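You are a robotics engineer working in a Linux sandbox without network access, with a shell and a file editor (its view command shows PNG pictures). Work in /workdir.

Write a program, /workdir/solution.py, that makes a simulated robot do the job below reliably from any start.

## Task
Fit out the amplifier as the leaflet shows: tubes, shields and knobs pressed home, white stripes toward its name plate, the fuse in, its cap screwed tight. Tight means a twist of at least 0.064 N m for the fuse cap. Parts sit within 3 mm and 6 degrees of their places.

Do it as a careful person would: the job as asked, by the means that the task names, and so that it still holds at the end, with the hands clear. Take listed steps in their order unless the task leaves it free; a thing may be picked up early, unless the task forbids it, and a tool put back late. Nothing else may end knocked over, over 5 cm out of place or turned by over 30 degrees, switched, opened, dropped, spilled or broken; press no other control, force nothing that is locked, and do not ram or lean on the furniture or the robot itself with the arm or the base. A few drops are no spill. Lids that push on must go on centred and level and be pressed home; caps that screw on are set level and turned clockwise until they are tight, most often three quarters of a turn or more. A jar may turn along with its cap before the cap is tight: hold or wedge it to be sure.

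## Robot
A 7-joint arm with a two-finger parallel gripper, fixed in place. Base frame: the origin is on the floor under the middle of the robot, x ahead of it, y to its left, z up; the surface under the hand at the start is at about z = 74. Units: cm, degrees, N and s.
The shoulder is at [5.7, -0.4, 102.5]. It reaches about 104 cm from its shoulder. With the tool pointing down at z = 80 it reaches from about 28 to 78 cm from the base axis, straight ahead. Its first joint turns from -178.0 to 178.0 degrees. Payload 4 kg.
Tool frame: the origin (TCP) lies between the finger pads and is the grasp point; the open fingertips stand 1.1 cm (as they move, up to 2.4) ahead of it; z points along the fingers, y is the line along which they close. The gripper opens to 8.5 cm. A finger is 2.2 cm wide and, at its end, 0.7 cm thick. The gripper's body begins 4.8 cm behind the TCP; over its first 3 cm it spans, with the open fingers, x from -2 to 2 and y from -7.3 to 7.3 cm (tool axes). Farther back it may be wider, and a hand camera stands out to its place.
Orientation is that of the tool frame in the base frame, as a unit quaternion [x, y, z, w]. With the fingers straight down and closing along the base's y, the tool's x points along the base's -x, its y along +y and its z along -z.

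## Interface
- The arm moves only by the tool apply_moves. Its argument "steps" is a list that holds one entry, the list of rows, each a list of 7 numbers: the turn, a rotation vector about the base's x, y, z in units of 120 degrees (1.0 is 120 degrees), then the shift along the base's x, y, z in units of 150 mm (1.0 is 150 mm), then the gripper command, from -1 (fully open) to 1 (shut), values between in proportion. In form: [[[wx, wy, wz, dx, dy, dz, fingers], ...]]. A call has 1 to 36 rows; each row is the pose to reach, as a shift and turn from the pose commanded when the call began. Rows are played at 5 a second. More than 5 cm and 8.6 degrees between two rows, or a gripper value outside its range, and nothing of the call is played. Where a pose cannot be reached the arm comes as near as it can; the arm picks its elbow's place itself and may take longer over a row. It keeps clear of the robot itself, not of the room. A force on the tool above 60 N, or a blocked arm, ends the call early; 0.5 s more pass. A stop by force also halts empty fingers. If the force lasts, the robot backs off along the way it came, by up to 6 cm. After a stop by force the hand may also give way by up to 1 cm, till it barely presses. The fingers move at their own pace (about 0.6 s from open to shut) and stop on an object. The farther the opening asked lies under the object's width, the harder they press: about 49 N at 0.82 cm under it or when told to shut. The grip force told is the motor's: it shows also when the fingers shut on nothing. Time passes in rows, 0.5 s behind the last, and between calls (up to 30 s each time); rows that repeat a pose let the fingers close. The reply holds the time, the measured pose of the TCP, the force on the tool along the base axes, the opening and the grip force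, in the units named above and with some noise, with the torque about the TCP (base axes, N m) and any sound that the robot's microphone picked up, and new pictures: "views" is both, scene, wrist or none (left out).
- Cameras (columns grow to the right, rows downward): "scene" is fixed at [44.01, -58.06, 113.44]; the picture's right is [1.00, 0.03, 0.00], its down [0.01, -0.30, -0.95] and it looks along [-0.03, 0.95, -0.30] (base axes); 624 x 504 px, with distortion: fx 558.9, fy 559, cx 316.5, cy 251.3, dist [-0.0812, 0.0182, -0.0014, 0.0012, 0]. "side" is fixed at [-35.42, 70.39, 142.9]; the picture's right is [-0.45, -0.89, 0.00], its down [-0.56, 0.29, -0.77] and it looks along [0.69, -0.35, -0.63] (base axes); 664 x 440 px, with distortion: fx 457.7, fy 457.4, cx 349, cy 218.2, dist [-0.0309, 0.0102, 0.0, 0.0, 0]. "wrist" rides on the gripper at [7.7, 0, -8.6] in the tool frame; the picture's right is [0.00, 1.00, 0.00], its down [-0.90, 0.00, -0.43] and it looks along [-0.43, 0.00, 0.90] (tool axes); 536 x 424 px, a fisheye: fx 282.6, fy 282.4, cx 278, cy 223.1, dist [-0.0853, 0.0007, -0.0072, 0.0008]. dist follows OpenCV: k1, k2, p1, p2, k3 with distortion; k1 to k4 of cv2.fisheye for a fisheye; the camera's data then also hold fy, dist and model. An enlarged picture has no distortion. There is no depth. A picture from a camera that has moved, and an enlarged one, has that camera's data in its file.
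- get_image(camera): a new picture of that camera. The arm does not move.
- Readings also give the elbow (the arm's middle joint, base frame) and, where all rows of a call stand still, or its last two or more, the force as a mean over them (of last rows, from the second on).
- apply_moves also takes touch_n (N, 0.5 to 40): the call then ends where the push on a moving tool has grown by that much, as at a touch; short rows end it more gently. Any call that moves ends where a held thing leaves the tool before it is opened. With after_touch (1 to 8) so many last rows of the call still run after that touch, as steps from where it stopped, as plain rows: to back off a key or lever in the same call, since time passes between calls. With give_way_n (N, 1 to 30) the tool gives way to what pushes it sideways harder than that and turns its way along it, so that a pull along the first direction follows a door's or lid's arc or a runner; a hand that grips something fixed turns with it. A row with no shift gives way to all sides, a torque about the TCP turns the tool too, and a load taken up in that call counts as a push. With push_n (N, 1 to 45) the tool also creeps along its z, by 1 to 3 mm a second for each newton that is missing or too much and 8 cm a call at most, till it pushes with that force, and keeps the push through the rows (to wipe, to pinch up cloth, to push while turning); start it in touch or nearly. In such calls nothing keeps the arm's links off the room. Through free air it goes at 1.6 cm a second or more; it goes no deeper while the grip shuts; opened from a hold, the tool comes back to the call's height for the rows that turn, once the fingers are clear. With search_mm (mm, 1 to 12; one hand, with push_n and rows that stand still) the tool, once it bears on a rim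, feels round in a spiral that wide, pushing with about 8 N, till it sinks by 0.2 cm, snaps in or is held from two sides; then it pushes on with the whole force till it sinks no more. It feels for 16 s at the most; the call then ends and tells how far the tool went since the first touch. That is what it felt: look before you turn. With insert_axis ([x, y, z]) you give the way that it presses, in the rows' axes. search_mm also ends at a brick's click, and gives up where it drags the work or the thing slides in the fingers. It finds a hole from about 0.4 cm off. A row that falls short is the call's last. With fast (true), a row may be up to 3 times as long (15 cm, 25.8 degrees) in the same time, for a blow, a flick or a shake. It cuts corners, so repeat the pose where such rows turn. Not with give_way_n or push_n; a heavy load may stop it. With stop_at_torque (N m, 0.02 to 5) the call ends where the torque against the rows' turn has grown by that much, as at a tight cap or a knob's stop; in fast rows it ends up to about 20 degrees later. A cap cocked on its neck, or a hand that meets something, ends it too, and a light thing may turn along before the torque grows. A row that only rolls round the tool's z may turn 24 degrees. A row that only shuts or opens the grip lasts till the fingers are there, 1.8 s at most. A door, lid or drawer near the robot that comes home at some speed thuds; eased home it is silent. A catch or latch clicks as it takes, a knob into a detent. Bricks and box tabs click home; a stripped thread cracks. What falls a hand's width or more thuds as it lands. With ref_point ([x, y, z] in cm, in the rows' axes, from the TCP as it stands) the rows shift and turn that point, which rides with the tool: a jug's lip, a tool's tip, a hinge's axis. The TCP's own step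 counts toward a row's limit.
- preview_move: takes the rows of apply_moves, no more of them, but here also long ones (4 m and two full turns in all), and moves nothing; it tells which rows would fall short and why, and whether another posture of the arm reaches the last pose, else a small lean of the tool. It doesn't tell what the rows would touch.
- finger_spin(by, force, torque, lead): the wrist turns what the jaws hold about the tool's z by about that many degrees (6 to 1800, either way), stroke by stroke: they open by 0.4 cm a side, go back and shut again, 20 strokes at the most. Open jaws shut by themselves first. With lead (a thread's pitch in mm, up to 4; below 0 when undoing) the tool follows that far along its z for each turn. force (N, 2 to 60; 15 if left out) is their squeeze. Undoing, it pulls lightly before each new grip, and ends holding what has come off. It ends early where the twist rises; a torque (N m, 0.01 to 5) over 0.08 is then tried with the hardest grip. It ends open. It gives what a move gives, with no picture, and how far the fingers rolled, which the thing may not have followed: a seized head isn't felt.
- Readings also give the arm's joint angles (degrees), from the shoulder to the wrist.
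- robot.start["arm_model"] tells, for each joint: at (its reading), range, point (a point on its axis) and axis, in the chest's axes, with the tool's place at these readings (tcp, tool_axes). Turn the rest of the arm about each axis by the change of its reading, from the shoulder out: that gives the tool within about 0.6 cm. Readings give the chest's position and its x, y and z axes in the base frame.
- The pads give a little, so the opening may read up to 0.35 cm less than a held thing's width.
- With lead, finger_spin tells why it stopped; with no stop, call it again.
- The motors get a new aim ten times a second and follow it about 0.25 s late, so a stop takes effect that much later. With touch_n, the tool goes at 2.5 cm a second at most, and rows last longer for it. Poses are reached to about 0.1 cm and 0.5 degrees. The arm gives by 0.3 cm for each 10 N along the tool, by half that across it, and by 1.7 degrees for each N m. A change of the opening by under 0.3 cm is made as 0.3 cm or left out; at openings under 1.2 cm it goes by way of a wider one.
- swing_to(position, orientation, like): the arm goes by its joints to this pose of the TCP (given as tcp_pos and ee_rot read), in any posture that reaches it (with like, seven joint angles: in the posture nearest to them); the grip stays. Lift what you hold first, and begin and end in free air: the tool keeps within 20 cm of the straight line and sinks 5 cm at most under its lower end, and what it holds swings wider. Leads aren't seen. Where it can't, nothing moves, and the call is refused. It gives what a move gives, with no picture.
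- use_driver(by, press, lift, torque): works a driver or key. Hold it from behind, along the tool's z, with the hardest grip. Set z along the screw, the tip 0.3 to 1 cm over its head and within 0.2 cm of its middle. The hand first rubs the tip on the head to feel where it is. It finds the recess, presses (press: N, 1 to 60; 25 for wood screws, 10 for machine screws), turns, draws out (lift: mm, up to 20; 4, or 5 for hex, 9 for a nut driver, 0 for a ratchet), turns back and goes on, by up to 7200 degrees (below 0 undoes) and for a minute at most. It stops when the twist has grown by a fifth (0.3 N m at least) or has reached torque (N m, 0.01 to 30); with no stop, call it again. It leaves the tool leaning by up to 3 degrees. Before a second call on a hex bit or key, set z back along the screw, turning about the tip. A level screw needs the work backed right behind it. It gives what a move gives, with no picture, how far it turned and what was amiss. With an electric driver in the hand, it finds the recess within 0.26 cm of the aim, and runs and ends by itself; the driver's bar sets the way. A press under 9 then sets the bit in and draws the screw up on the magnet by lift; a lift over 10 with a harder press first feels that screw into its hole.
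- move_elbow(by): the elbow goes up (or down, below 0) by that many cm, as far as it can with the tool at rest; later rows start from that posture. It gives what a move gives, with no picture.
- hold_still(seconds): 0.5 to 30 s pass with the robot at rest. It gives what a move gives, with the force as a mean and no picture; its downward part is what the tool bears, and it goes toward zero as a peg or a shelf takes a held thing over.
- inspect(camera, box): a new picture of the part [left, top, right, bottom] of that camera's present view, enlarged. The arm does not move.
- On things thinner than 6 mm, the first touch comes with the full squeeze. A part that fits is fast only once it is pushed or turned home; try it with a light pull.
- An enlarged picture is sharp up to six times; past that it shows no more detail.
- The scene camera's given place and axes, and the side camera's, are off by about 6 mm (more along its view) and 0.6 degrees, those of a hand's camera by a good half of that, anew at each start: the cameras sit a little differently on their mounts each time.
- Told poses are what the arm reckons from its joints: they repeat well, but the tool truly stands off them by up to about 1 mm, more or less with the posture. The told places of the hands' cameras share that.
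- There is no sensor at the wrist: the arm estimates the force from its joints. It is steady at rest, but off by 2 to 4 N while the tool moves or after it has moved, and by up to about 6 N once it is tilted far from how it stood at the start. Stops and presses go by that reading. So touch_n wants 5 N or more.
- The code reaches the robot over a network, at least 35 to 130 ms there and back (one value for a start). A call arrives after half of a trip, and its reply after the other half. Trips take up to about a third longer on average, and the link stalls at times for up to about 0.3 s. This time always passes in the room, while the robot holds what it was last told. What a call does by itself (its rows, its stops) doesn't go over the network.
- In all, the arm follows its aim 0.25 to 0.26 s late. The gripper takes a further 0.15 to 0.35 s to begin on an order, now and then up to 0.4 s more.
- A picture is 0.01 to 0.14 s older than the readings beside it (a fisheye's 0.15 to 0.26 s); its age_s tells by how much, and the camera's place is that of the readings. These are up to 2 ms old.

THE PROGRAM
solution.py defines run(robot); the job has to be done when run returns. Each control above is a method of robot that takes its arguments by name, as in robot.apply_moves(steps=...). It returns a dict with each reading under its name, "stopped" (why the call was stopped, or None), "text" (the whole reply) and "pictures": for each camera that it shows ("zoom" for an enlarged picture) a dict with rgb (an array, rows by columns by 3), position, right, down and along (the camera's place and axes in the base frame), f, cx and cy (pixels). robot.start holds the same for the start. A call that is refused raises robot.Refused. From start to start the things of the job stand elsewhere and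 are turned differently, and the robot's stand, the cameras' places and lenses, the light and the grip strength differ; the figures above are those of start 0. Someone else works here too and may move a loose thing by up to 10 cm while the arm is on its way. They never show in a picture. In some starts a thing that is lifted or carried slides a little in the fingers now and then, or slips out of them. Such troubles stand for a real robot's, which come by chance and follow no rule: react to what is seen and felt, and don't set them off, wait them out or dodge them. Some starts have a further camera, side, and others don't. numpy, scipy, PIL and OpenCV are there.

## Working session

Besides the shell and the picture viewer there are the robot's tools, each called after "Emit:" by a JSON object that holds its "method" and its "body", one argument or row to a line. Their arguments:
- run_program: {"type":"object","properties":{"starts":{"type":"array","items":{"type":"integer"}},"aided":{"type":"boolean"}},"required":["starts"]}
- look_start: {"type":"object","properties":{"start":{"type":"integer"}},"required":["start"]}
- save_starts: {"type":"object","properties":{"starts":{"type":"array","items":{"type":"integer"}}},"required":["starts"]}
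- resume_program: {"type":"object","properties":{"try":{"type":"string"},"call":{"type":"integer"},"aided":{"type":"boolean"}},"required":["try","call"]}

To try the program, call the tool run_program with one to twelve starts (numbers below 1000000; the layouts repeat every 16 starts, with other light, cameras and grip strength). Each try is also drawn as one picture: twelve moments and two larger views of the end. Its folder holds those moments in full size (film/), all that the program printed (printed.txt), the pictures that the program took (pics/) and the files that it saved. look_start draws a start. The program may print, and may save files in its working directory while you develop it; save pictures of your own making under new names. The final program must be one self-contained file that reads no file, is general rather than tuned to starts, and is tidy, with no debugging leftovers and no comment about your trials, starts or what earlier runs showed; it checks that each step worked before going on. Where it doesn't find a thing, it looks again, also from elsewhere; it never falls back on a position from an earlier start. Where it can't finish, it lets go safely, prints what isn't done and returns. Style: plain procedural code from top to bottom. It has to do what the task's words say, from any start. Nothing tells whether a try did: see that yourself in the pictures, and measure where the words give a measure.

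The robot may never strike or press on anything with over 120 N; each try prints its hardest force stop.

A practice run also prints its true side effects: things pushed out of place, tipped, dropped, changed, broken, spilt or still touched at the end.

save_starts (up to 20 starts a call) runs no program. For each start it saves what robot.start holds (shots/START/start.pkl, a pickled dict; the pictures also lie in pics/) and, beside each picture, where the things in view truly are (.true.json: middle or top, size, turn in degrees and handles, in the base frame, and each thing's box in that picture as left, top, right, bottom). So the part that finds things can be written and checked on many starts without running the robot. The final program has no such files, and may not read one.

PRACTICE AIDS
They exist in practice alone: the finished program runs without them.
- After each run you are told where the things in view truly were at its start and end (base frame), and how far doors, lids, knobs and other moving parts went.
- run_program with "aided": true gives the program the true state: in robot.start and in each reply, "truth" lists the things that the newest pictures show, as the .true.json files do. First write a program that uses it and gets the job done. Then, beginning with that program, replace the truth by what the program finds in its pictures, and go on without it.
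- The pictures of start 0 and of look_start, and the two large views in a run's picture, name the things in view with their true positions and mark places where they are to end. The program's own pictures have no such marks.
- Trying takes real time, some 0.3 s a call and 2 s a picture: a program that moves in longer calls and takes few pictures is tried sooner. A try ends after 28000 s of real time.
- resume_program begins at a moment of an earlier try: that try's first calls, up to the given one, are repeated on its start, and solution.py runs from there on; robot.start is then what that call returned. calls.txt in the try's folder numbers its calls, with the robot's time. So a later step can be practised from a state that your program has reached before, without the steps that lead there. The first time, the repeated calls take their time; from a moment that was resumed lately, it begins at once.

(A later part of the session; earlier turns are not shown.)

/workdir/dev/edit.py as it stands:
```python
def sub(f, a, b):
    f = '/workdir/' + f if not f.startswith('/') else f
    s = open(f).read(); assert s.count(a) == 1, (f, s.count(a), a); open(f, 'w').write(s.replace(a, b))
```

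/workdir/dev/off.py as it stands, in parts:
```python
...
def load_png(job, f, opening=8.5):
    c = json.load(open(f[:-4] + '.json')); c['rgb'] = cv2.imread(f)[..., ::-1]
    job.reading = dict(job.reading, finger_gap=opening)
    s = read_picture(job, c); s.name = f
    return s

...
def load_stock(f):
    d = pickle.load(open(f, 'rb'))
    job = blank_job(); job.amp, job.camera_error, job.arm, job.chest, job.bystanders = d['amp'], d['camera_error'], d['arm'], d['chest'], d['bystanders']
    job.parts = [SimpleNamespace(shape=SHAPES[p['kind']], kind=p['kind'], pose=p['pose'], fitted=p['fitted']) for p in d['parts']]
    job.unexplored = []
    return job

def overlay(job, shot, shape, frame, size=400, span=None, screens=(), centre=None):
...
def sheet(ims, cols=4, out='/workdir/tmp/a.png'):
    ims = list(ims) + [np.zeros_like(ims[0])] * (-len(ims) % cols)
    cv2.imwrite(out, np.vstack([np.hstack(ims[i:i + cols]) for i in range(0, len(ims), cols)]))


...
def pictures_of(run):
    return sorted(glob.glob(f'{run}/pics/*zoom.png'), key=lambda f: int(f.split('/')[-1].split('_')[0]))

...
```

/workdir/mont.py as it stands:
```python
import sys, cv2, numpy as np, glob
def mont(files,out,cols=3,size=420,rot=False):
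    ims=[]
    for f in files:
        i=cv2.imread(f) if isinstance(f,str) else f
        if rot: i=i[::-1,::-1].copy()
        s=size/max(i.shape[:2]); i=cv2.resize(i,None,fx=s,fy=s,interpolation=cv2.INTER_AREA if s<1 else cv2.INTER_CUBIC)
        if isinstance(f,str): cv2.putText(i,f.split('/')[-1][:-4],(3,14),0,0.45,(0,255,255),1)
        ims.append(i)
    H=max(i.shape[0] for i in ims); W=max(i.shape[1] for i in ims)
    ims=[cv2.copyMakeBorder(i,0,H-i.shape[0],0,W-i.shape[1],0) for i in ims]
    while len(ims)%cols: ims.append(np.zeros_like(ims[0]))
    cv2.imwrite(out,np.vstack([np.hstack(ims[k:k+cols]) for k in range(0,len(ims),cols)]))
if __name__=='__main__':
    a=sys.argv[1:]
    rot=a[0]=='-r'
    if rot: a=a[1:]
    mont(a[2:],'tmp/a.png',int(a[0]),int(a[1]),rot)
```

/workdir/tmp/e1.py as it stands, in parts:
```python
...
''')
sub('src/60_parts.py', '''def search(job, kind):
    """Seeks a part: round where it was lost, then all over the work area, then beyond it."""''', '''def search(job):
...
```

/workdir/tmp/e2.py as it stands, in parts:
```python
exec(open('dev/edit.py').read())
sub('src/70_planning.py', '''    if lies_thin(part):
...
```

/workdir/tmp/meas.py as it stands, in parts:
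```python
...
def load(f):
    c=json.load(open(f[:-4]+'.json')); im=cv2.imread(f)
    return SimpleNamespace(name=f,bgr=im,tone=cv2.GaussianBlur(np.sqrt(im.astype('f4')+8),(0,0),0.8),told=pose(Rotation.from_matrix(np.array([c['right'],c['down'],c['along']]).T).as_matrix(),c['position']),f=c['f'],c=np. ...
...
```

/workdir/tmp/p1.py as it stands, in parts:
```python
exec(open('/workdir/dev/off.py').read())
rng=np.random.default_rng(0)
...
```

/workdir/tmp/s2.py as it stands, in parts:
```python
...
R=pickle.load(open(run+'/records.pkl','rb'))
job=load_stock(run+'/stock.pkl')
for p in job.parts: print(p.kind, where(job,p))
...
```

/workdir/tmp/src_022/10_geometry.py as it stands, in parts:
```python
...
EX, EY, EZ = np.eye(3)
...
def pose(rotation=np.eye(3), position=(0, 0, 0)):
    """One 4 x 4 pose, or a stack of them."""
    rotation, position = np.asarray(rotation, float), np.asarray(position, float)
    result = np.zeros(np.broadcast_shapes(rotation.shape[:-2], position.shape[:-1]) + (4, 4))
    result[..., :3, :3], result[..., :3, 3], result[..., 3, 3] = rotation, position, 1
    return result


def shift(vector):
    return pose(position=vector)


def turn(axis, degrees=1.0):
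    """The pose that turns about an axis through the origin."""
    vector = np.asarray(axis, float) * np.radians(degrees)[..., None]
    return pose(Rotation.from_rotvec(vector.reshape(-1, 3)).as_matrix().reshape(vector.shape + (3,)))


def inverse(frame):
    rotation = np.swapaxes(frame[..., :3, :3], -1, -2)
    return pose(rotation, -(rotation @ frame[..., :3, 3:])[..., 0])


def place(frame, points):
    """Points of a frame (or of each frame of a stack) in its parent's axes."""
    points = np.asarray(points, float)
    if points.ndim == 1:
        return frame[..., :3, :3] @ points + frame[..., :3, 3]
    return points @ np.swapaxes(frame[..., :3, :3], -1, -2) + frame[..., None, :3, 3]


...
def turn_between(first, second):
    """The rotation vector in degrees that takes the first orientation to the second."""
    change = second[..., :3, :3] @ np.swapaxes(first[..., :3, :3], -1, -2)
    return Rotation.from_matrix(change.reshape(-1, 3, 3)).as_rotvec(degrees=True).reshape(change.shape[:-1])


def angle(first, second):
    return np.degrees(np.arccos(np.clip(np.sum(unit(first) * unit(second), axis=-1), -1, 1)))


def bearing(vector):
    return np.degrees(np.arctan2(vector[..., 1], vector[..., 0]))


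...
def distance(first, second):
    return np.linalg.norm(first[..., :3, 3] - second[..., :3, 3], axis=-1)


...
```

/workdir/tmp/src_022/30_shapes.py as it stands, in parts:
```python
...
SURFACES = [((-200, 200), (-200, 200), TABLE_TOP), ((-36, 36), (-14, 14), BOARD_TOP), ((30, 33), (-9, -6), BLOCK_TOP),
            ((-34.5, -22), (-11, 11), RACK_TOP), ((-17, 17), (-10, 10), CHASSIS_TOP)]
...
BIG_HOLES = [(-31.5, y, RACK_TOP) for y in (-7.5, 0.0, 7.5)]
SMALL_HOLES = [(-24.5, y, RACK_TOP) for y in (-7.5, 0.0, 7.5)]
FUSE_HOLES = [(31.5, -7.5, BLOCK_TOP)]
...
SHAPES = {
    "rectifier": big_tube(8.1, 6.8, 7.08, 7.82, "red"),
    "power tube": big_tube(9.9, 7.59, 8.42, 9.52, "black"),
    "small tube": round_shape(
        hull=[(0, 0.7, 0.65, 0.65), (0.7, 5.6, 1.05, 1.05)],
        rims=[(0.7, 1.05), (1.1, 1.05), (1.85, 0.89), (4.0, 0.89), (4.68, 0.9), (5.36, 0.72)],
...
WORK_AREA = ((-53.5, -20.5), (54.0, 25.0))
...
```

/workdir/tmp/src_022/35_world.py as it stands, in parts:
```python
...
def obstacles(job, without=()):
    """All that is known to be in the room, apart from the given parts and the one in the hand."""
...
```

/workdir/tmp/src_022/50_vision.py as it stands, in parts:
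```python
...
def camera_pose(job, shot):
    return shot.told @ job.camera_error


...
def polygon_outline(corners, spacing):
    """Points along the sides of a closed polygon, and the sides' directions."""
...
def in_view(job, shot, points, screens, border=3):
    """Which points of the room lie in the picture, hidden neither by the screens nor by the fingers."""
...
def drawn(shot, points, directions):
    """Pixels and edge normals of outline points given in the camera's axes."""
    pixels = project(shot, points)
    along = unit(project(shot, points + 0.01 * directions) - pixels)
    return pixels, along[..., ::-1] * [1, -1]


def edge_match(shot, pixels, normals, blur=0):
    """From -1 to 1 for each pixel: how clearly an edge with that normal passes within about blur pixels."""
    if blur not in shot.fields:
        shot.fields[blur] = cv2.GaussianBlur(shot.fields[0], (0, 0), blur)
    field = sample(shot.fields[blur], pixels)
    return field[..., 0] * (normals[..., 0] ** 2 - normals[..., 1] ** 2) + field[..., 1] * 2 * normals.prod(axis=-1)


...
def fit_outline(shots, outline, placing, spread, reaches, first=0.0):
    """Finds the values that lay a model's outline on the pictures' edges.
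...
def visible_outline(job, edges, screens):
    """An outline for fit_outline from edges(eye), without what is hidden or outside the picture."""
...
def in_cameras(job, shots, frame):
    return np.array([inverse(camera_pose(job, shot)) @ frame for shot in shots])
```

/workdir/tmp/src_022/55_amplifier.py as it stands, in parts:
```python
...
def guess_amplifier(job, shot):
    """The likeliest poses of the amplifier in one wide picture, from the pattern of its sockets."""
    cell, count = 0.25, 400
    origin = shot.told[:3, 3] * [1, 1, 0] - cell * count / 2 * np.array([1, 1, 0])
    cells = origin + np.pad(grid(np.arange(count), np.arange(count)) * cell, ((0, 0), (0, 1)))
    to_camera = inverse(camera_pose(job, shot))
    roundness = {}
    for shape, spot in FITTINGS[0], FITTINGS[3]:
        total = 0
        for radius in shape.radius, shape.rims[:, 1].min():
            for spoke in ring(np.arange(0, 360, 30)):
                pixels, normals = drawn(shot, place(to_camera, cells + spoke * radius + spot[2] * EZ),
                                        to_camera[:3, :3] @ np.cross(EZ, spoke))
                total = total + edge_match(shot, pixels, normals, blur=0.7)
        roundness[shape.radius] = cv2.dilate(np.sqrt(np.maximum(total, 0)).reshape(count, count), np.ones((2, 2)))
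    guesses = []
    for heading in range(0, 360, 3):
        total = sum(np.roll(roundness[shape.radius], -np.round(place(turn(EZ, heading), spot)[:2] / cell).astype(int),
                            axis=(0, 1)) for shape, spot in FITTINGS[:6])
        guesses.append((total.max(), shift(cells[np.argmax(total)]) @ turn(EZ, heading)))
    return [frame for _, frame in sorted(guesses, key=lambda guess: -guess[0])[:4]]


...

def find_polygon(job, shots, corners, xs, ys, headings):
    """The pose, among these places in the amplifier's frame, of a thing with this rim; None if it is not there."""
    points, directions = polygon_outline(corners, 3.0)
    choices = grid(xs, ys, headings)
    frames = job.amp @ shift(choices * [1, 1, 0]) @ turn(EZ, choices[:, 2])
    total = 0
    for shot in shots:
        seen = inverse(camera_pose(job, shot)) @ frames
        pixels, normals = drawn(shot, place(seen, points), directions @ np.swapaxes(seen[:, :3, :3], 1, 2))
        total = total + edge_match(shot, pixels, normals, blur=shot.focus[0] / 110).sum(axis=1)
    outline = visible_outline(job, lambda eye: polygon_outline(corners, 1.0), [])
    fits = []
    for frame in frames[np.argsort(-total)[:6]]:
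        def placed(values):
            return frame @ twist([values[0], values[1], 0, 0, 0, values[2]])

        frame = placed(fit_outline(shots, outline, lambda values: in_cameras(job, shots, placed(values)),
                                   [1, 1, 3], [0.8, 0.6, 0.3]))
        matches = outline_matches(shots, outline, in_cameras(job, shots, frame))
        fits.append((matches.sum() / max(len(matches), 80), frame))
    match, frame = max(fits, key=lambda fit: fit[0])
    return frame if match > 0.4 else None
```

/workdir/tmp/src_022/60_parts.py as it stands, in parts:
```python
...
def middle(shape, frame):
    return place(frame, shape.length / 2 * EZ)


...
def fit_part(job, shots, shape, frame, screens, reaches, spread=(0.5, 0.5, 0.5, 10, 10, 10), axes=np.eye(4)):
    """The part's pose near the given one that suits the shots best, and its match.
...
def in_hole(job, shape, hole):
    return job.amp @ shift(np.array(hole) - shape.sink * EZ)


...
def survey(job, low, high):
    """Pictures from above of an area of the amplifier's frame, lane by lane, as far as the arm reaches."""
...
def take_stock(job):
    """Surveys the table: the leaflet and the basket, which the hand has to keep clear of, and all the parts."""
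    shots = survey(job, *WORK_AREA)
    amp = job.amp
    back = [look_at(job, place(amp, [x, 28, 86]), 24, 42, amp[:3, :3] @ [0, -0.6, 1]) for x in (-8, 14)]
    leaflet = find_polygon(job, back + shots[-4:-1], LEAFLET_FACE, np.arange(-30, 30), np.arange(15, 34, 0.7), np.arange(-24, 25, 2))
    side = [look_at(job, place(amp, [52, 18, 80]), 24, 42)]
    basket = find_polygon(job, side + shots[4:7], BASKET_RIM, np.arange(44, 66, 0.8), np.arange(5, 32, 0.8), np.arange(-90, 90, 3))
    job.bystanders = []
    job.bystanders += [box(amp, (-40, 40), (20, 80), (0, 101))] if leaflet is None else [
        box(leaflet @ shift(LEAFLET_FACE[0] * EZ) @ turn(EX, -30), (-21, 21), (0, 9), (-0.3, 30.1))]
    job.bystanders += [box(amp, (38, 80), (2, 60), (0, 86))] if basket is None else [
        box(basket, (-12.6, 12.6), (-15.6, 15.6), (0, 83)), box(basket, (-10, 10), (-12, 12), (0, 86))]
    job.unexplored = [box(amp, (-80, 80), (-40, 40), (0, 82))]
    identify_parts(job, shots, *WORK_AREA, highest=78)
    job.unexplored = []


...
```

```bash
cd /workdir && awk '$1>330 && $1<1100' runs/022_start45/log.txt | grep -v "push \|unloaded" | cut -c1-150
```

```text
 405.5 ===== rectifier (-5.2, 5.5, 81.4)
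 425.1 located rectifier 0.58 0.11
 425.1 stripe [ 0.15  0.06 10.24]
 425.1 foot [-37.84, 3.4, 75.5] tilt 89.3 az 96 spin -173.7
 425.1       truth: off [-0.11 -0.14 -0.04] tilt 89 90 yaw 142 141.0
 425.1 move: pitch 105 cost 8.7 open 1.1 to [-40.9  -8.5  75.6] tilt 90
 439.5 last look 0.54 [0.04 0.02 0.  ] [-0.   0.   0.4]
 439.5       truth: off [-0.09 -0.1  -0.04] tilt 89 90 yaw 142 141.0
 445.8 shut 3.13 48.0 [0.0, 0.4, 2.7] [-0.03 -0.01  0.01]
 448.3       truth: off [-0.07 -0.09 -0.06] tilt 90 90 yaw 142 142.0
 448.3 held 0.51 foot [ 0.01 -0.   -0.06] turn [ 0.1 -0.8 -0.2]
 460.8       truth: off [-0.01 -0.06  0.02] tilt 90 90 yaw -75 -75.0
 460.8 held 0.56 foot [ 0.01  0.   -0.02] turn [ 0.  -0.3 -0.1]
 464.6 touch [-40.96, -8.48, 75.61] F [-1.6, 0.4, 2.6] T [0.06, -0.41, 0.18] gap 3.13 stop: stopped in row 7: the force on the tool changed by as much
 475.5 located rectifier 0.16 0.08
 475.5 better 0.58 0.3 2.0
 475.5 stripe [ 0.16  0.   10.06]
 475.5 foot [-41.21, -8.3, 75.66] tilt 89.7 az -121 spin -30.6
 475.5       truth: off [-0.05 -0.12  0.09] tilt 90 90 yaw -75 -75.0
 475.5 move: pitch 63 cost 11.5 open 1.1 to [-31.5   7.5  75.6] tilt 0
 494.6 last look 0.57 [-0.02  0.03  0.  ] [-0.   0.  -0.4]
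 494.6       truth: off [-0.07 -0.07  0.1 ] tilt 90 90 yaw -76 -75.0
 500.5 shut 3.19 48.1 [-1.6, 0.4, 1.4] [ 0.04 -0.03  0.02]
 503.2       truth: off [-0.05 -0.06  0.13] tilt 90 90 yaw -75 -75.0
 503.2 held 0.57 foot [ 0.03 -0.05 -0.01] turn [ 0.1  0.3 -0.3]
 516.6       truth: off [-0.21 -0.03 -0.02] tilt 0 0 yaw 91 91.0
 516.6 held 0.52 foot [ 0.01  0.01 -0.01] turn [-0.   0.1  0. ]
 522.5 touch [-31.49, 7.57, 75.58] F [-0.4, 1.6, 4.6] T [-0.21, 0.45, -0.05] gap 3.19 stop: stopped in row 17: the force on the tool changed by as muc
 540.4 located rectifier 0.48 0.16
 540.4 stripe [0.3  0.   0.79]
 540.4 foot [-31.4, 7.63, 75.57] tilt 0.0 az 0 spin 135.5
 540.4       truth: off [-0.16 -0.02 -0.06] tilt 0 0 yaw 91 91.0
 540.4 move: pitch 0 cost 1.8 open 1.1 to [-5.2  5.5 80.4] tilt 0
 549.3 last look 0.58 [ 0.04  0.06 -0.  ] [-0. -0. -0.]
 549.3       truth: off [-0.12  0.04 -0.07] tilt 0 0 yaw 91 91.0
 556.3 shut 3.16 48.1 [1.1, 0.3, 1.1] [0.03 0.02 0.01]
 558.8       truth: off [-0.1   0.04 -0.08] tilt 0 0 yaw 91 91.0
 558.8 held 0.59 foot [-0.02 -0.03  0.02] turn [ 0.2 -0.6  0. ]
 569.0       truth: off [-0.    0.   -0.07] tilt 0 0 yaw -44 -45.0
 569.0 held 0.44 foot [-0.01  0.02 -0.  ] turn [-0.2 -0.1 -0. ]
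 574.9 touch [-5.17, 5.55, 80.5] F [-0.6, 0.1, 2.3] T [-0.01, 0.03, 0.03] gap 3.16 stop: stopped in row 17: the force on the tool changed by as much a
 587.4 stripe [0.61 0.   1.54]
 587.4 check 0.36 [-0.02  0.05  0.03] 0.4 foot [-5.21, 5.57, 80.45] tilt 0.0 az 0 spin 1.4
 587.4 ===== power tube (0.0, 5.5, 81.4)
 594.7 located power tube 0.52 0.06
 594.7 stripe [ 0.04  0.   12.63]
 594.7 foot [-24.58, -12.98, 76.74] tilt 89.7 az -179 spin -88.6
 594.7       truth: off [ 0.02 -0.01 -0.01] tilt 90 90 yaw -133 -134.0
 594.7 move: pitch 90 cost 8.1 open 1.1 to [-46.8 -15.1  75.6] tilt 90
 610.2 last look 0.59 [-0.06 -0.07  0.  ] [-0.  -0.  -0.5]
 610.2       truth: off [-0.01 -0.05 -0.01] tilt 90 90 yaw -134 -134.0
 616.1 shut 3.13 47.7 [-0.3, 1.1, 2.4] [ 0.03 -0.01  0.03]
 618.6       truth: off [ 0.03 -0.03 -0.03] tilt 90 90 yaw -134 -134.0
 618.6 held 0.33 foot [ 0.03 -0.   -0.04] turn [ 0.  -0.8 -0.1]
 629.3       truth: off [-0.05 -0.05  0.05] tilt 88 88 yaw 85 85.0
 629.3 held 0.25 foot [0.05 0.01 0.22] turn [ 0.   2.  -0.1]
 633.0 touch [-46.87, -15.08, 75.67] F [0.6, 0.9, 2.7] T [-0.05, 0.2, 0.09] gap 3.13 stop: stopped in row 7: the force on the tool changed by as much 
 647.7 located power tube 0.01 0.05
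 647.7 better 0.55 0.47 1.0
 647.7 stripe [ 0.12  0.   10.66]
 647.7 foot [-46.6, -15.5, 75.58] tilt 89.5 az 40 spin 129.6
 647.7       truth: off [-0.09 -0.07  0.04] tilt 89 90 yaw 85 84.0
 647.7 move: pitch 45 cost 8.3 open 1.1 to [-31.5  -7.5  75.6] tilt 0
 660.7 last look 0.46 [-0.02 -0.03 -0.01] [-0.  -0.1 -0.2]
 660.7       truth: off [-0.11 -0.12  0.04] tilt 89 90 yaw 85 84.0
 667.2 shut 3.19 47.1 [1.2, -0.4, 2.1] [0.05 0.   0.03]
 669.7       truth: off [-0.07 -0.13  0.07] tilt 88 88 yaw 85 85.0
 669.7 held 0.5 foot [-0.11 -0.01  0.08] turn [-0.1 -1.4  0.1]
 683.4       truth: off [ 0.1  -0.02 -0.01] tilt 1 0 yaw -88 -63.0
 683.4 held 0.23 foot [-0.1  -0.02  0.09] turn [ 0.1 -1.5 -0.1]
 687.4 touch [-31.53, -7.47, 76.58] F [0.1, -0.1, 1.1] T [0.14, -0.01, 0.07] gap 3.19 stop: stopped in row 9: the force on the tool changed by as much
 689.7 nudged {} [-31.55, -7.48, 76.59] F [0.6, -1.3, 7.4] T [-0.03, 0.07, 0.1] gap 3.19 stop: None []
 698.4 text ["joints allow a turn about the tool's z of: [140.0, -270.0]", 'the tool went since the first touch: [0.55, 0.05, -0.96]', 'chest position
 698.4 nudged {'search_mm': 5} [-31.23, -7.09, 75.65] F [0.2, -0.6, 1.5] T [0.07, -0.13, 0.15] gap 3.19 stop: stopped in row 8: it sank and bears agai
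 712.8 located power tube -0.13 0.1
 712.8 better 0.49 3.36 89.0
 721.5 located power tube 0.43 0.12
 721.5 stripe [ 0.71  0.   10.  ]
 721.5 foot [-31.61, -10.03, 78.08] tilt 88.8 az 70 spin -20.9
 721.5       truth: off [-0.13 -0.05 -0.  ] tilt 89 90 yaw -66 -66.0
 721.5 move: pitch 63 cost 10.0 open 1.1 to [-31.5   7.5  75.6] tilt 0
 732.1 last look 0.34 [0.06 0.06 0.  ] [-0.   0.  -0.3]
 732.1       truth: off [-0.05 -0.02 -0.01] tilt 89 90 yaw -66 -66.0
 738.0 shut 3.19 48.0 [0.2, 0.1, 1.8] [0.02 0.02 0.02]
 740.5       truth: off [0.3  0.15 0.25] tilt 89 90 yaw -66 -66.0
 740.5 held 0.45 foot [ 0.24 -0.04 -0.36] turn [ 0.2 -0.4  0.3]
 750.6       truth: off [-0.28  0.02  0.48] tilt 0 1 yaw -117 -115.0
 750.6 held 0.54 foot [0.02 0.   0.04] turn [-0.   0.4 -0. ]
 755.8 touch [-31.5, 7.61, 76.07] F [0.1, 2.4, 2.9] T [-0.18, 0.4, -0.15] gap 3.19 stop: stopped in row 16: the force on the tool changed by as much a
 767.6 located power tube 0.48 0.27
 767.6 stripe [0.87 0.02 1.41]
 767.6 foot [-31.41, 7.71, 75.7] tilt 0.0 az 0 spin -69.7
 767.6       truth: off [-0.12  0.04  0.06] tilt 0 0 yaw -114 -115.0
 767.6 move: pitch 0 cost 1.8 open 1.1 to [-0.   5.5 80.4] tilt 0
 780.4 last look 0.63 [ 0.04  0.01 -0.  ] [-0.1 -0.  -0. ]
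 780.4       truth: off [-0.07  0.05  0.06] tilt 0 0 yaw -114 -115.0
 787.8 shut 3.13 47.7 [0.2, 0.9, 3.7] [-0.05  0.06  0.09]
 790.3       truth: off [-0.02  0.11  0.14] tilt 0 0 yaw -114 -115.0
 790.3 held 0.53 foot [0.01 0.   0.02] turn [-0.1 -0.3 -0. ]
 800.0       truth: off [-0.16  0.01  0.14] tilt 0 0 yaw -45 -45.0
 800.0 held 0.42 foot [-0.03 -0.01  0.  ] turn [ 0.  -0.3  0. ]
 805.5 touch [0.02, 5.52, 80.63] F [0.0, 0.8, 3.7] T [-0.06, -0.09, 0.04] gap 3.13 stop: stopped in row 17: the force on the tool changed by as much a
 816.7 short 0.25 [-0.3 -0.1  0.1] chest axes: [[1.0, 0.0, -0.0001], [0.0, 1.0, 0.0], [0.0001, 0.0, 1.0]]
 818.6 stripe [0.47 0.   1.35]
 818.6 check 0.36 [-0.06 -0.02  0.01] 0.1 foot [-0.06, 5.47, 80.41] tilt 0.0 az 0 spin 0.7
 818.6 ===== power tube (5.2, 5.5, 81.4)
 866.4 found power tube 0.61 foot [-31.4, 5.02, 78.17] tilt 89.1 az -16 spin -17.2
 902.2 found fuse 0.57 foot [31.5, -7.53, 75.2] tilt 0.3 az -88 spin 0.0
 911.1 located power tube 0.51 0.08
 911.1 stripe [ 0.04  0.   12.2 ]
 911.1 foot [-31.42, 4.94, 78.16] tilt 88.9 az -15 spin 74.7
 911.1       truth: off [-0.09 -0.    0.07] tilt 89 90 yaw 30 29.0
 911.1 move: pitch 90 cost 6.0 open 1.1 to [-38.8  -4.9  75.6] tilt 90
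 922.9 last look 0.55 [0.03 0.01 0.01] [ 0.1  0.  -0.2]
 922.9       truth: off [-0.07 -0.01  0.07] tilt 89 90 yaw 30 29.0
 928.5 shut 3.19 47.7 [0.9, 1.3, 0.8] [ 0.   -0.05  0.03]
 931.0       truth: off [-0.12 -0.01  0.08] tilt 90 90 yaw 30 30.0
 931.0 held 0.54 foot [ 0.04 -0.04 -0.01] turn [-0.   0.5 -0.4]
 941.3       truth: off [-0.02  0.03  0.09] tilt 90 90 yaw -78 -79.0
 941.3 held 0.55 foot [0.   0.   0.01] turn [ 0.  -0.1  0.1]
 945.2 touch [-38.81, -4.86, 75.61] F [1.8, 0.3, 2.4] T [-0.06, 0.32, 0.16] gap 3.19 stop: stopped in row 7: the force on the tool changed by as much 
 959.5 located power tube 0.49 0.12
 959.5 stripe [ 0.08  0.   10.49]
 959.5 foot [-38.81, -4.96, 75.54] tilt 89.2 az -124 spin -33.8
 959.5       truth: off [-0.03  0.    0.03] tilt 89 90 yaw -78 -78.0
 959.5 move: pitch 63 cost 10.7 open 1.1 to [-31.5   7.5  75.6] tilt 0
 974.1 last look 0.49 [-0.03 -0.06  0.01] [ 0.  -0.1  0.4]
 974.1       truth: off [-0.04 -0.1   0.03] tilt 89 90 yaw -78 -78.0
 980.4 shut 3.19 48.2 [-0.1, 0.0, 0.8] [ 0.01 -0.08  0.06]
 983.0       truth: off [-0.09 -0.11  0.05] tilt 90 90 yaw -78 -79.0
 983.0 held 0.32 foot [ 0.04 -0.03 -0.02] turn [ 0.1 -0.8  0.2]
 999.0       truth: off [-0.12  0.03  0.04] tilt 0 0 yaw 88 116.0
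 999.0 held 0.45 foot [-0.01  0.   -0.01] turn [-0.1 -0.1 -0.2]
1002.7 touch [-31.45, 7.48, 76.68] F [0.3, 2.2, 2.5] T [-0.14, 0.41, -0.08] gap 3.19 stop: stopped in row 8: the force on the tool changed by as much 
1004.9 nudged {} [-31.46, 7.49, 76.69] F [-0.2, 0.6, 7.5] T [-0.25, 0.36, -0.13] gap 3.19 stop: None []
1010.4 text ["joints allow a turn about the tool's z of: [50.0, -300.0]", 'the tool went since the first touch: [0.04, 0.13, -1.0]', 'chest position: 
1010.4 nudged {'search_mm': 5} [-31.51, 7.67, 75.71] F [1.4, 2.5, 1.4] T [-0.27, 0.21, 0.04] gap 3.19 stop: stopped in row 8: it sank and bears again,
1029.4 located power tube 0.6 0.16
1029.4 stripe [0.28 0.   0.26]
1034.5 stripe [0.28 0.   0.26]
1042.1 stripe [0.28 0.   0.26]
1042.1 foot [-31.44, 7.65, 75.57] tilt 0.0 az 0 spin -165.2
1042.1       truth: off [-0.07 -0.08 -0.07] tilt 0 0 yaw 150 116.0
1042.1 move: pitch 0 cost 4.7 open 1.1 to [-31.5  -7.5  75.6] tilt 0
1057.8 last look 0.6 [0.01 0.04 0.  ] [-0.1  0.  -0. ]
1057.8       truth: off [-0.07 -0.04 -0.06] tilt 0 0 yaw 150 116.0
1064.7 shut 3.16 47.8 [0.9, 0.9, -0.2] [ 0.07 -0.01 -0.05]
1067.4       truth: off [-0.06 -0.   -0.12] tilt 0 0 yaw 150 116.0
1067.4 held 0.58 foot [ 0.02 -0.01 -0.01] turn [-0.1  0.3  0. ]
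1078.8       truth: off [-0.04 -0.02 -0.12] tilt 0 0 yaw -45 -78.0
1078.8 held 0.57 foot [ 0.01 -0.02  0.  ] turn [ 0.2  0.  -0. ]
1083.0 touch [-31.49, -7.55, 76.5] F [0.4, 0.3, 0.9] T [0.12, 0.08, 0.22] gap 3.16 stop: stopped in row 10: the force on the tool changed by as much a
1085.2 nudged {} [-31.5, -7.53, 76.5] F [0.6, -1.5, 7.3] T [-0.03, 0.16, 0.24] gap 3.16 stop: None []
1091.0 text ["joints allow a turn about the tool's z of: [230.0, -160.0]", 'the tool went since the first touch: [0.09, 0.11, -1.0]', 'chest position:
1091.0 nudged {'search_mm': 5} [-31.56, -7.37, 75.49] F [2.0, 0.2, 0.3] T [0.15, 0.26, 0.18] gap 3.16 stop: stopped in row 8: it sank and bears again,
```

```bash
cd /workdir && cat > tmp/s3.py <<'EOF'
exec(open('/workdir/dev/off.py').read())
run='/workdir/runs/022_start45'
job=load_stock(run+'/stock.pkl'); job.offset=np.mean(pickle.load(open(run+'/stock.pkl','rb'))['offsets'],axis=0)
calls=[l.split() for l in open(run+'/calls.txt')]
times=[float(c[1]) for c in calls if c[3]=='inspect']
fs=pictures_of(run); print(len(fs),len(times))
ims=[]
for f,t in zip(fs,times):
    if t>405: break
    s=load_png(job,f)
    out=[]
    for kind,hole in (('power tube',BIG_HOLES[2]),('fuse',FUSE_HOLES[0])):
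        sh=SHAPES[kind]; fr=in_hole(job,sh,hole)
        if in_view(job,s,middle(sh,fr)[None],[])[0]:
            things=obstacles(job)
            g,m=fit_part(job,[s],sh,fr,things,[0.15,0.1],(0.05,0.05,0.03,1,1,1))
            print(t,kind,round(m,2),round(angle(s.told[:3,3]-fr[:3,3],EZ)),round(distance(s.told,fr)))
            im=overlay(job,s,sh,g,size=320,screens=things); cv2.putText(im,f'{t} {m:.2f}',(3,15),0,0.5,(255,255,255)); ims.append(im)
sheet(ims[:20],5)
EOF
python3 tmp/s3.py
```

```text
212 212
31.1 power tube 0.11 29 43
34.5 power tube 0.55 27 42
41.4 fuse 0.4 15 39
45.4 fuse 0.14 17 40
60.3 power tube 0.48 18 39
63.5 power tube 0.39 13 38
68.7 power tube 0.44 29 53
180.2 power tube 0.36 4 27
184.6 power tube 0.28 29 26
196.9 power tube 0.23 20 21
208.0 power tube 0.36 20 23
235.6 power tube 0.28 15 28
244.2 power tube 0.34 1 27
247.3 power tube 0.35 32 27
253.8 fuse 0.57 1 27
256.8 fuse 0.08 33 27
402.6 fuse 0.2 15 26
```

View /workdir/tmp/a.png

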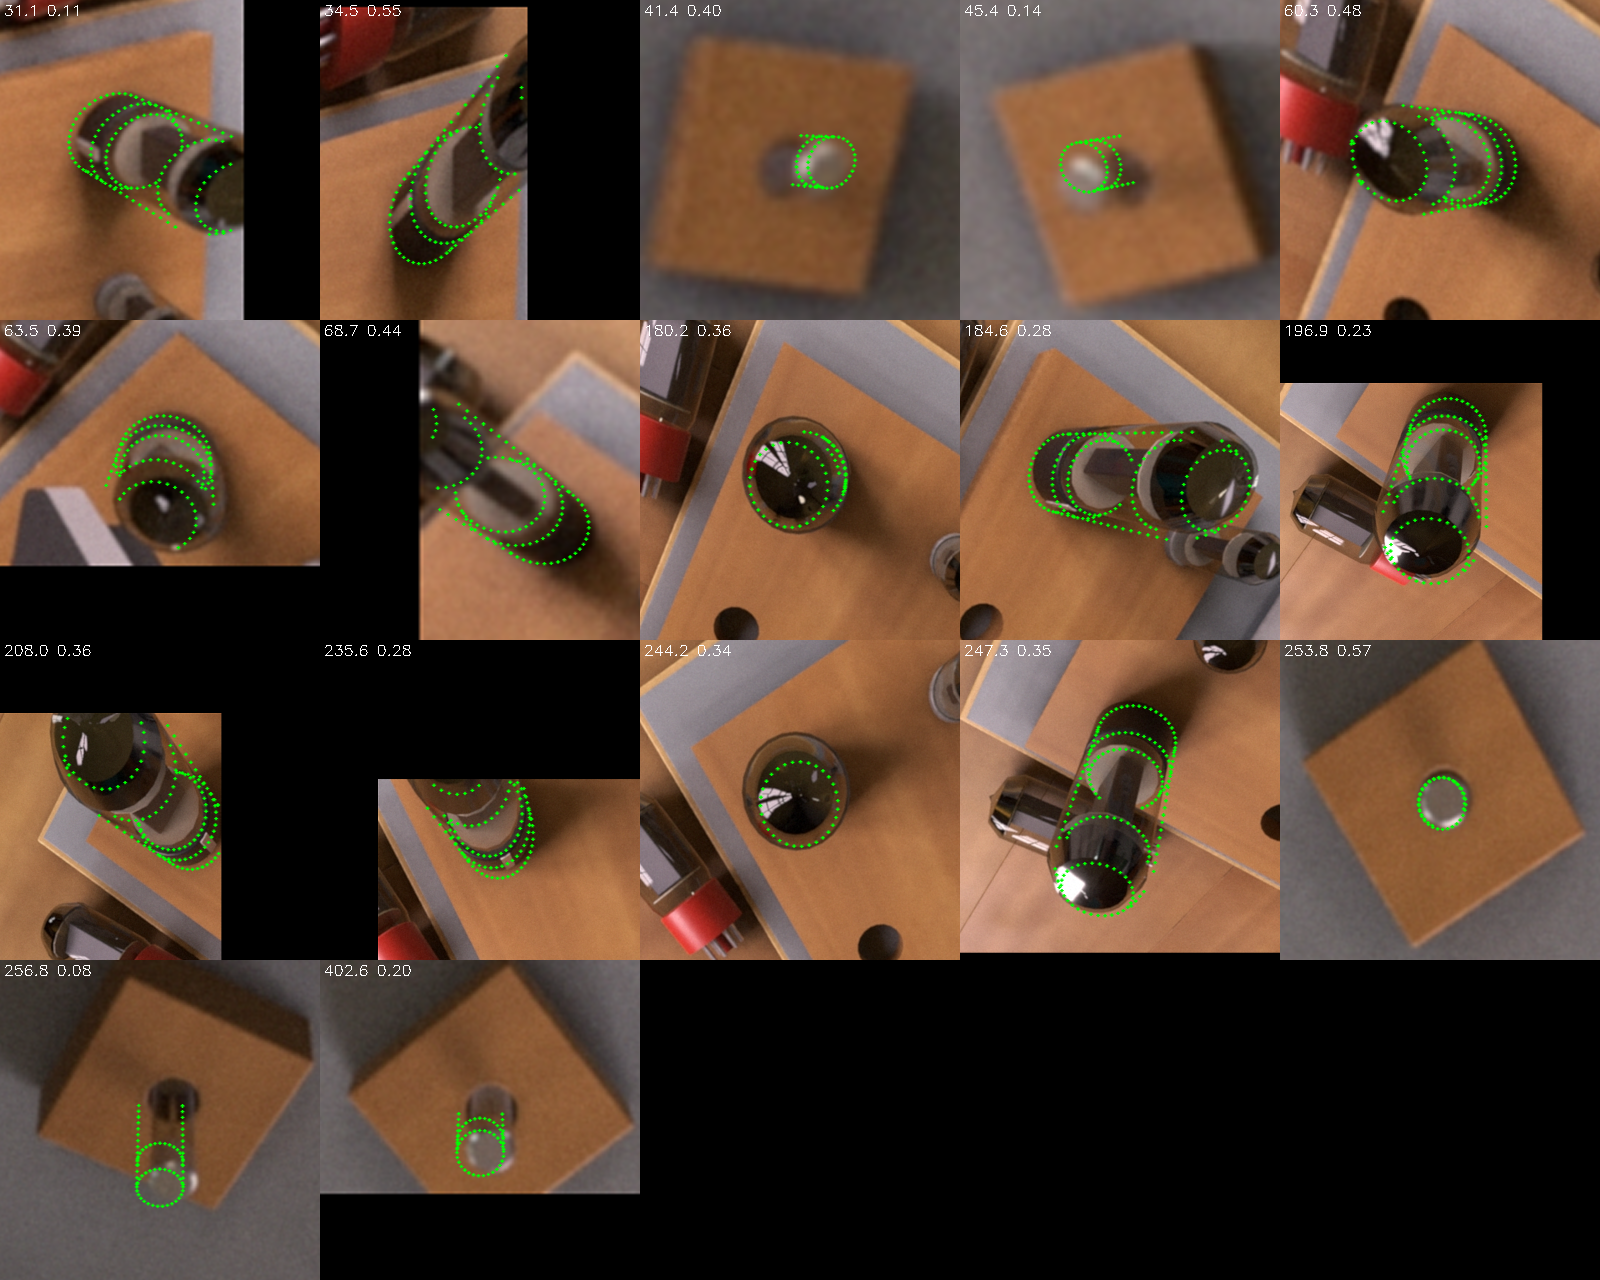

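```bash
cd /workdir && cat > tmp/s4.py <<'EOF'
exec(open('/workdir/dev/off.py').read())
import sys
def stock_shots(run, tmax=None):
    d=pickle.load(open(run+'/stock.pkl','rb'))
    job=load_stock(run+'/stock.pkl'); job.offset=np.mean(d['offsets'],axis=0); job.refused=[]
    times=[float(l.split()[1]) for l in open(run+'/calls.txt') if l.split()[3]=='inspect']
    shots=[]
    for f,t in zip(pictures_of(run),times):
        if t>(tmax or d['t']+0.5): break
        s=load_png(job,f); s.t=t; shots.append(s)
    return job,shots
if __name__=='__main__':
  for run in sys.argv[1:]:
    job,shots=stock_shots('/workdir/runs/'+run)
    rows=[]
    for s in shots:
        for part in job.parts:
            if part.kind!='small tube': continue
            hole=min(SMALL_HOLES,key=lambda h: np.linalg.norm(place(job.amp,h)-part.pose[:3,3]))
            fr=in_hole(job,part.shape,hole)
            if not in_view(job,s,place(fr,[[0,0,0.7],[0,0,5.5]]),[],25).all(): continue
            things=obstacles(job,[part])
            g,m=fit_part(job,[s],part.shape,fr,things,[0.3,0.2,0.12,0.08],(0.3,0.3,0.01,0.01,0.01,0.01),s.told)
            if m>0.4:
                rows.append([*(s.told[:3,:3].T@(g-fr)[:3,3])[:2],*(g-fr)[:3,3],distance(s.told,fr),m])
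    rows=np.array(rows)
    print(run,len(rows),'cam mean',rows[:,:2].mean(0),'sd',rows[:,:2].std(0),'world mean',rows[:,2:5].mean(0),'rms',np.sqrt((rows[:,:2]**2).sum(1).mean()).round(2),'err',np.round(job.camera_error[:3,3],2),turn_between(np.eye(4),job.camera_error),'amp',job.amp[:3,3],round(bearing(job.amp[:3,0]),2))
    if len(sys.argv)==2: print(rows)
EOF
python3 tmp/s4.py 022_start45; python3 tmp/s4.py 022_start29 022_start26 022_start42 022_start28 022_start44 022_start31 022_start47 022_start34 022_start39
```

```text
022_start45 14 cam mean [ 0.06 -0.09] sd [0.09 0.06] world mean [ 0.11  0.07 -0.03] rms 0.15 err [ 0.09  0.14 -0.6 ] [-0.34  0.08 -0.09] amp [40.55 39.2   0.01] -44.58
[[ 0.03 -0.02  0.03 -0.01 -0.02 46.37  0.5 ]
 [ 0.12 -0.1   0.05  0.14 -0.04 37.21  0.5 ]
 [ 0.12 -0.07  0.06  0.12 -0.03 38.24  0.43]
 [ 0.15 -0.09  0.16  0.05 -0.04 39.86  0.57]
 [ 0.16 -0.1   0.17  0.06 -0.04 37.83  0.51]
 [ 0.13 -0.01  0.13 -0.03 -0.   27.3   0.44]
 [-0.1  -0.14  0.14  0.09 -0.06 27.52  0.48]
 [-0.02 -0.16  0.13  0.07 -0.07 27.59  0.46]
 [ 0.08 -0.11  0.12 -0.06 -0.02 25.93  0.47]
 [-0.05 -0.24  0.17  0.17 -0.   23.45  0.58]
 [ 0.12 -0.04  0.11  0.05 -0.02 25.77  0.43]
 [ 0.13 -0.1   0.11  0.11 -0.04 25.75  0.45]
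 [ 0.09 -0.08  0.08  0.07 -0.04 22.98  0.49]
 [-0.14 -0.05  0.07  0.13 -0.01 26.85  0.6 ]]
022_start29 8 cam mean [-0.02  0.01] sd [0.04 0.03] world mean [-0.03  0.    0.01] rms 0.06 err [-0.13 -0.08  0.52] [-0.06  0.06  0.16] amp [40.69 39.28 -0.02] -45.06
022_start26 7 cam mean [-0.01 -0.01] sd [0.04 0.03] world mean [-0.01  0.   -0.01] rms 0.05 err [ 0.29  0.05 -0.57] [0.17 0.04 0.22] amp [40.67 39.33 -0.02] -45.02
022_start42 11 cam mean [-0.   -0.03] sd [0.03 0.04] world mean [-0.01  0.03 -0.01] rms 0.06 err [-0.4  -0.02  0.48] [0.07 0.35 0.14] amp [40.6  39.27  0.01] -44.92
022_start28 6 cam mean [ 0.04 -0.02] sd [0.03 0.06] world mean [ 0.05 -0.03 -0.01] rms 0.08 err [0.13 0.2  0.37] [ 0.59 -0.02  0.21] amp [46.4   8.99  0.01] -89.91
022_start44 7 cam mean [ 0.08 -0.12] sd [0.07 0.04] world mean [ 0.13  0.05 -0.05] rms 0.17 err [-0.28 -0.14  0.47] [-0.23  0.19 -0.46] amp [46.56  8.88 -0.  ] -89.76
022_start31 5 cam mean [-0.09  0.06] sd [0.02 0.06] world mean [-0.01 -0.07  0.02] rms 0.12 err [-0.17 -0.   -0.02] [-0.15 -0.34  0.34] amp [30.12 42.76  0.  ] -45.22
022_start47 10 cam mean [-0.06  0.05] sd [0.06 0.05] world mean [-0.07 -0.04  0.02] rms 0.11 err [ 0.38 -0.03  0.76] [0.   0.04 0.34] amp [29.99 42.91 -0.02] -45.14
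022_start34 5 cam mean [ 0.06 -0.05] sd [0.03 0.04] world mean [ 0.03  0.08 -0.02] rms 0.09 err [-0.02  0.2  -0.28] [-0.24  0.19  0.02] amp [30.05 42.79  0.03] -44.87
022_start39 4 cam mean [-0.02 -0.01] sd [0.01 0.01] world mean [ 0.01  0.02 -0.  ] rms 0.02 err [ 0.08  0.06 -0.4 ] [ 0.03 -0.29  0.4 ] amp [ 32.16 -40.62  -0.03] -135.06
```

```bash
cd /workdir && cat > tmp/e3.py <<'EOF'
exec(open('dev/edit.py').read())
sub('src/55_amplifier.py', '''def find_polygon(job, shots, corners, xs, ys, headings):''', '''def align_amplifier(job, shots):
    """Refines the amplifier's turn about its sockets on the tops of the tube rack and the fuse block, far out on its board."""
    tops = [np.array([[left, front, top], [right, front, top], [right, back, top], [left, back, top]])
            for (left, right), (front, back), top in SURFACES[2:4]]
    edges = [np.vstack(column) for column in zip(*(polygon_outline(corners, 0.3) for corners in tops))]
    pivot = job.amp @ shift(2 * EY)

    def placed(values):
        return pivot @ turn(EZ, values[0]) @ shift(-2 * EY)

    job.amp = placed(fit_outline(shots, visible_outline(job, lambda eye: edges, []),
                                 lambda values: in_cameras(job, shots, placed(values)), [0.5], [0.4, 0.3, 0.2, 0.15]))


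def find_polygon(job, shots, corners, xs, ys, headings):''')
sub('src/55_amplifier.py', '''    total = 0
    for shot in shots:
        seen = inverse(camera_pose(job, shot)) @ frames
        pixels, normals = drawn(shot, place(seen, points), directions @ np.swapaxes(seen[:, :3, :3], 1, 2))
        total = total + edge_match(shot, pixels, normals, blur=shot.focus[0] / 110).sum(axis=1)
''', '''    total = np.zeros(len(frames))
    for shot in shots:
        for batch in np.array_split(np.arange(len(frames)), 40):
            seen = inverse(camera_pose(job, shot)) @ frames[batch]
            pixels, normals = drawn(shot, place(seen, points), directions @ np.swapaxes(seen[:, :3, :3], 1, 2))
            total[batch] += edge_match(shot, pixels, normals, blur=shot.focus[0] / 110).sum(axis=1)
''')
sub('src/60_parts.py', '''    shots = survey(job, *WORK_AREA)
    amp = job.amp
''', '''    shots = survey(job, *WORK_AREA)
    align_amplifier(job, shots)
    amp = job.amp
''')
EOF
python3 tmp/e3.py && cat > tmp/s5.py <<'EOF'
__name__='x'
exec(open('/workdir/tmp/s4.py').read())
runs=[r for r in sorted(glob.glob('/workdir/runs/02[12]_*')) if os.path.exists(r+'/stock.pkl')]
for run in runs:
    job,shots=stock_shots(run,110)
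    first=[i for i,s in enumerate(shots) if s.focus[0]<900 and i>5][:10]
    sv=shots[6:16]
    b=bearing(job.amp[:3,0]); true=round(b/45)*45
    align_amplifier(job,sv)
    print(run[-11:],round(b-true,2),'->',round(bearing(job.amp[:3,0])-true,2),[round(s.focus[0]) for s in shots[4:21]])
EOF
python3 tmp/s5.py
```

```text
021_start17 0.08 -> 0.04 [443, 677, 416, 416, 416, 416, 416, 554, 416, 416, 416, 390, 205, 205, 205, 700, 651]
021_start19 -0.01 -> -0.06 [443, 677, 400, 400, 400, 400, 400, 538, 400, 400, 400, 367, 205, 205, 205, 665, 614]
021_start21 0.01 -> -0.04 [443, 677, 390, 390, 390, 390, 390, 390, 390, 390, 390, 355, 205, 205, 205, 657, 806]
021_start23 0.22 -> 0.1 [443, 677, 400, 400, 400, 400, 400, 361, 400, 400, 400, 400, 280, 280, 370, 825, 666]
021_start24 -0.02 -> -0.17 [443, 677, 407, 407, 407, 407, 407, 546, 407, 407, 407, 374, 206, 206, 206, 679, 644]
021_start25 -0.03 -> -0.01 [443, 677, 411, 411, 411, 411, 411, 548, 411, 411, 411, 409, 285, 285, 379, 687, 659]
021_start27 -0.04 -> -0.03 [443, 677, 418, 418, 418, 418, 418, 418, 418, 418, 418, 551, 287, 287, 206, 698, 845]
021_start30 0.26 -> -0.01 [443, 677, 395, 395, 395, 395, 395, 532, 395, 395, 532, 532, 278, 278, 365, 648, 602]
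022_start26 -0.02 -> 0.06 [443, 677, 418, 418, 418, 418, 418, 389, 418, 418, 553, 389, 288, 287, 382, 702, 654]
022_start28 0.09 -> -0.02 [443, 677, 400, 400, 400, 400, 400, 400, 400, 400, 400, 539, 280, 280, 205, 666, 823]
022_start29 -0.06 -> -0.0 [443, 677, 393, 393, 393, 393, 393, 355, 393, 393, 393, 359, 279, 279, 369, 657, 611]
022_start31 -0.22 -> -0.11 [443, 677, 404, 404, 404, 404, 404, 544, 404, 404, 404, 363, 207, 207, 207, 677, 642]
022_start34 0.13 -> -0.03 [443, 677, 407, 407, 407, 407, 407, 546, 407, 407, 407, 377, 208, 208, 208, 682, 640]
022_start35 -0.03 -> 0.05 [443, 677, 413, 413, 413, 413, 413, 551, 413, 413, 413, 385, 205, 205, 205, 693, 654]
022_start39 -0.06 -> -0.09 [443, 677, 414, 414, 414, 414, 414, 384, 414, 414, 414, 414, 287, 287, 379, 848, 698]
022_start42 0.08 -> 0.06 [443, 677, 395, 395, 395, 395, 395, 358, 395, 395, 395, 361, 279, 279, 367, 659, 620]
022_start44 0.24 -> -0.08 [443, 677, 393, 393, 393, 393, 393, 393, 393, 393, 393, 534, 205, 279, 366, 653, 618]
022_start45 0.42 -> 0.11 [443, 677, 414, 414, 414, 414, 416, 389, 416, 414, 414, 383, 288, 288, 379, 701, 658]
022_start47 -0.14 -> 0.1 [443, 677, 388, 388, 388, 388, 388, 529, 388, 388, 388, 354, 204, 204, 204, 647, 593]
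```

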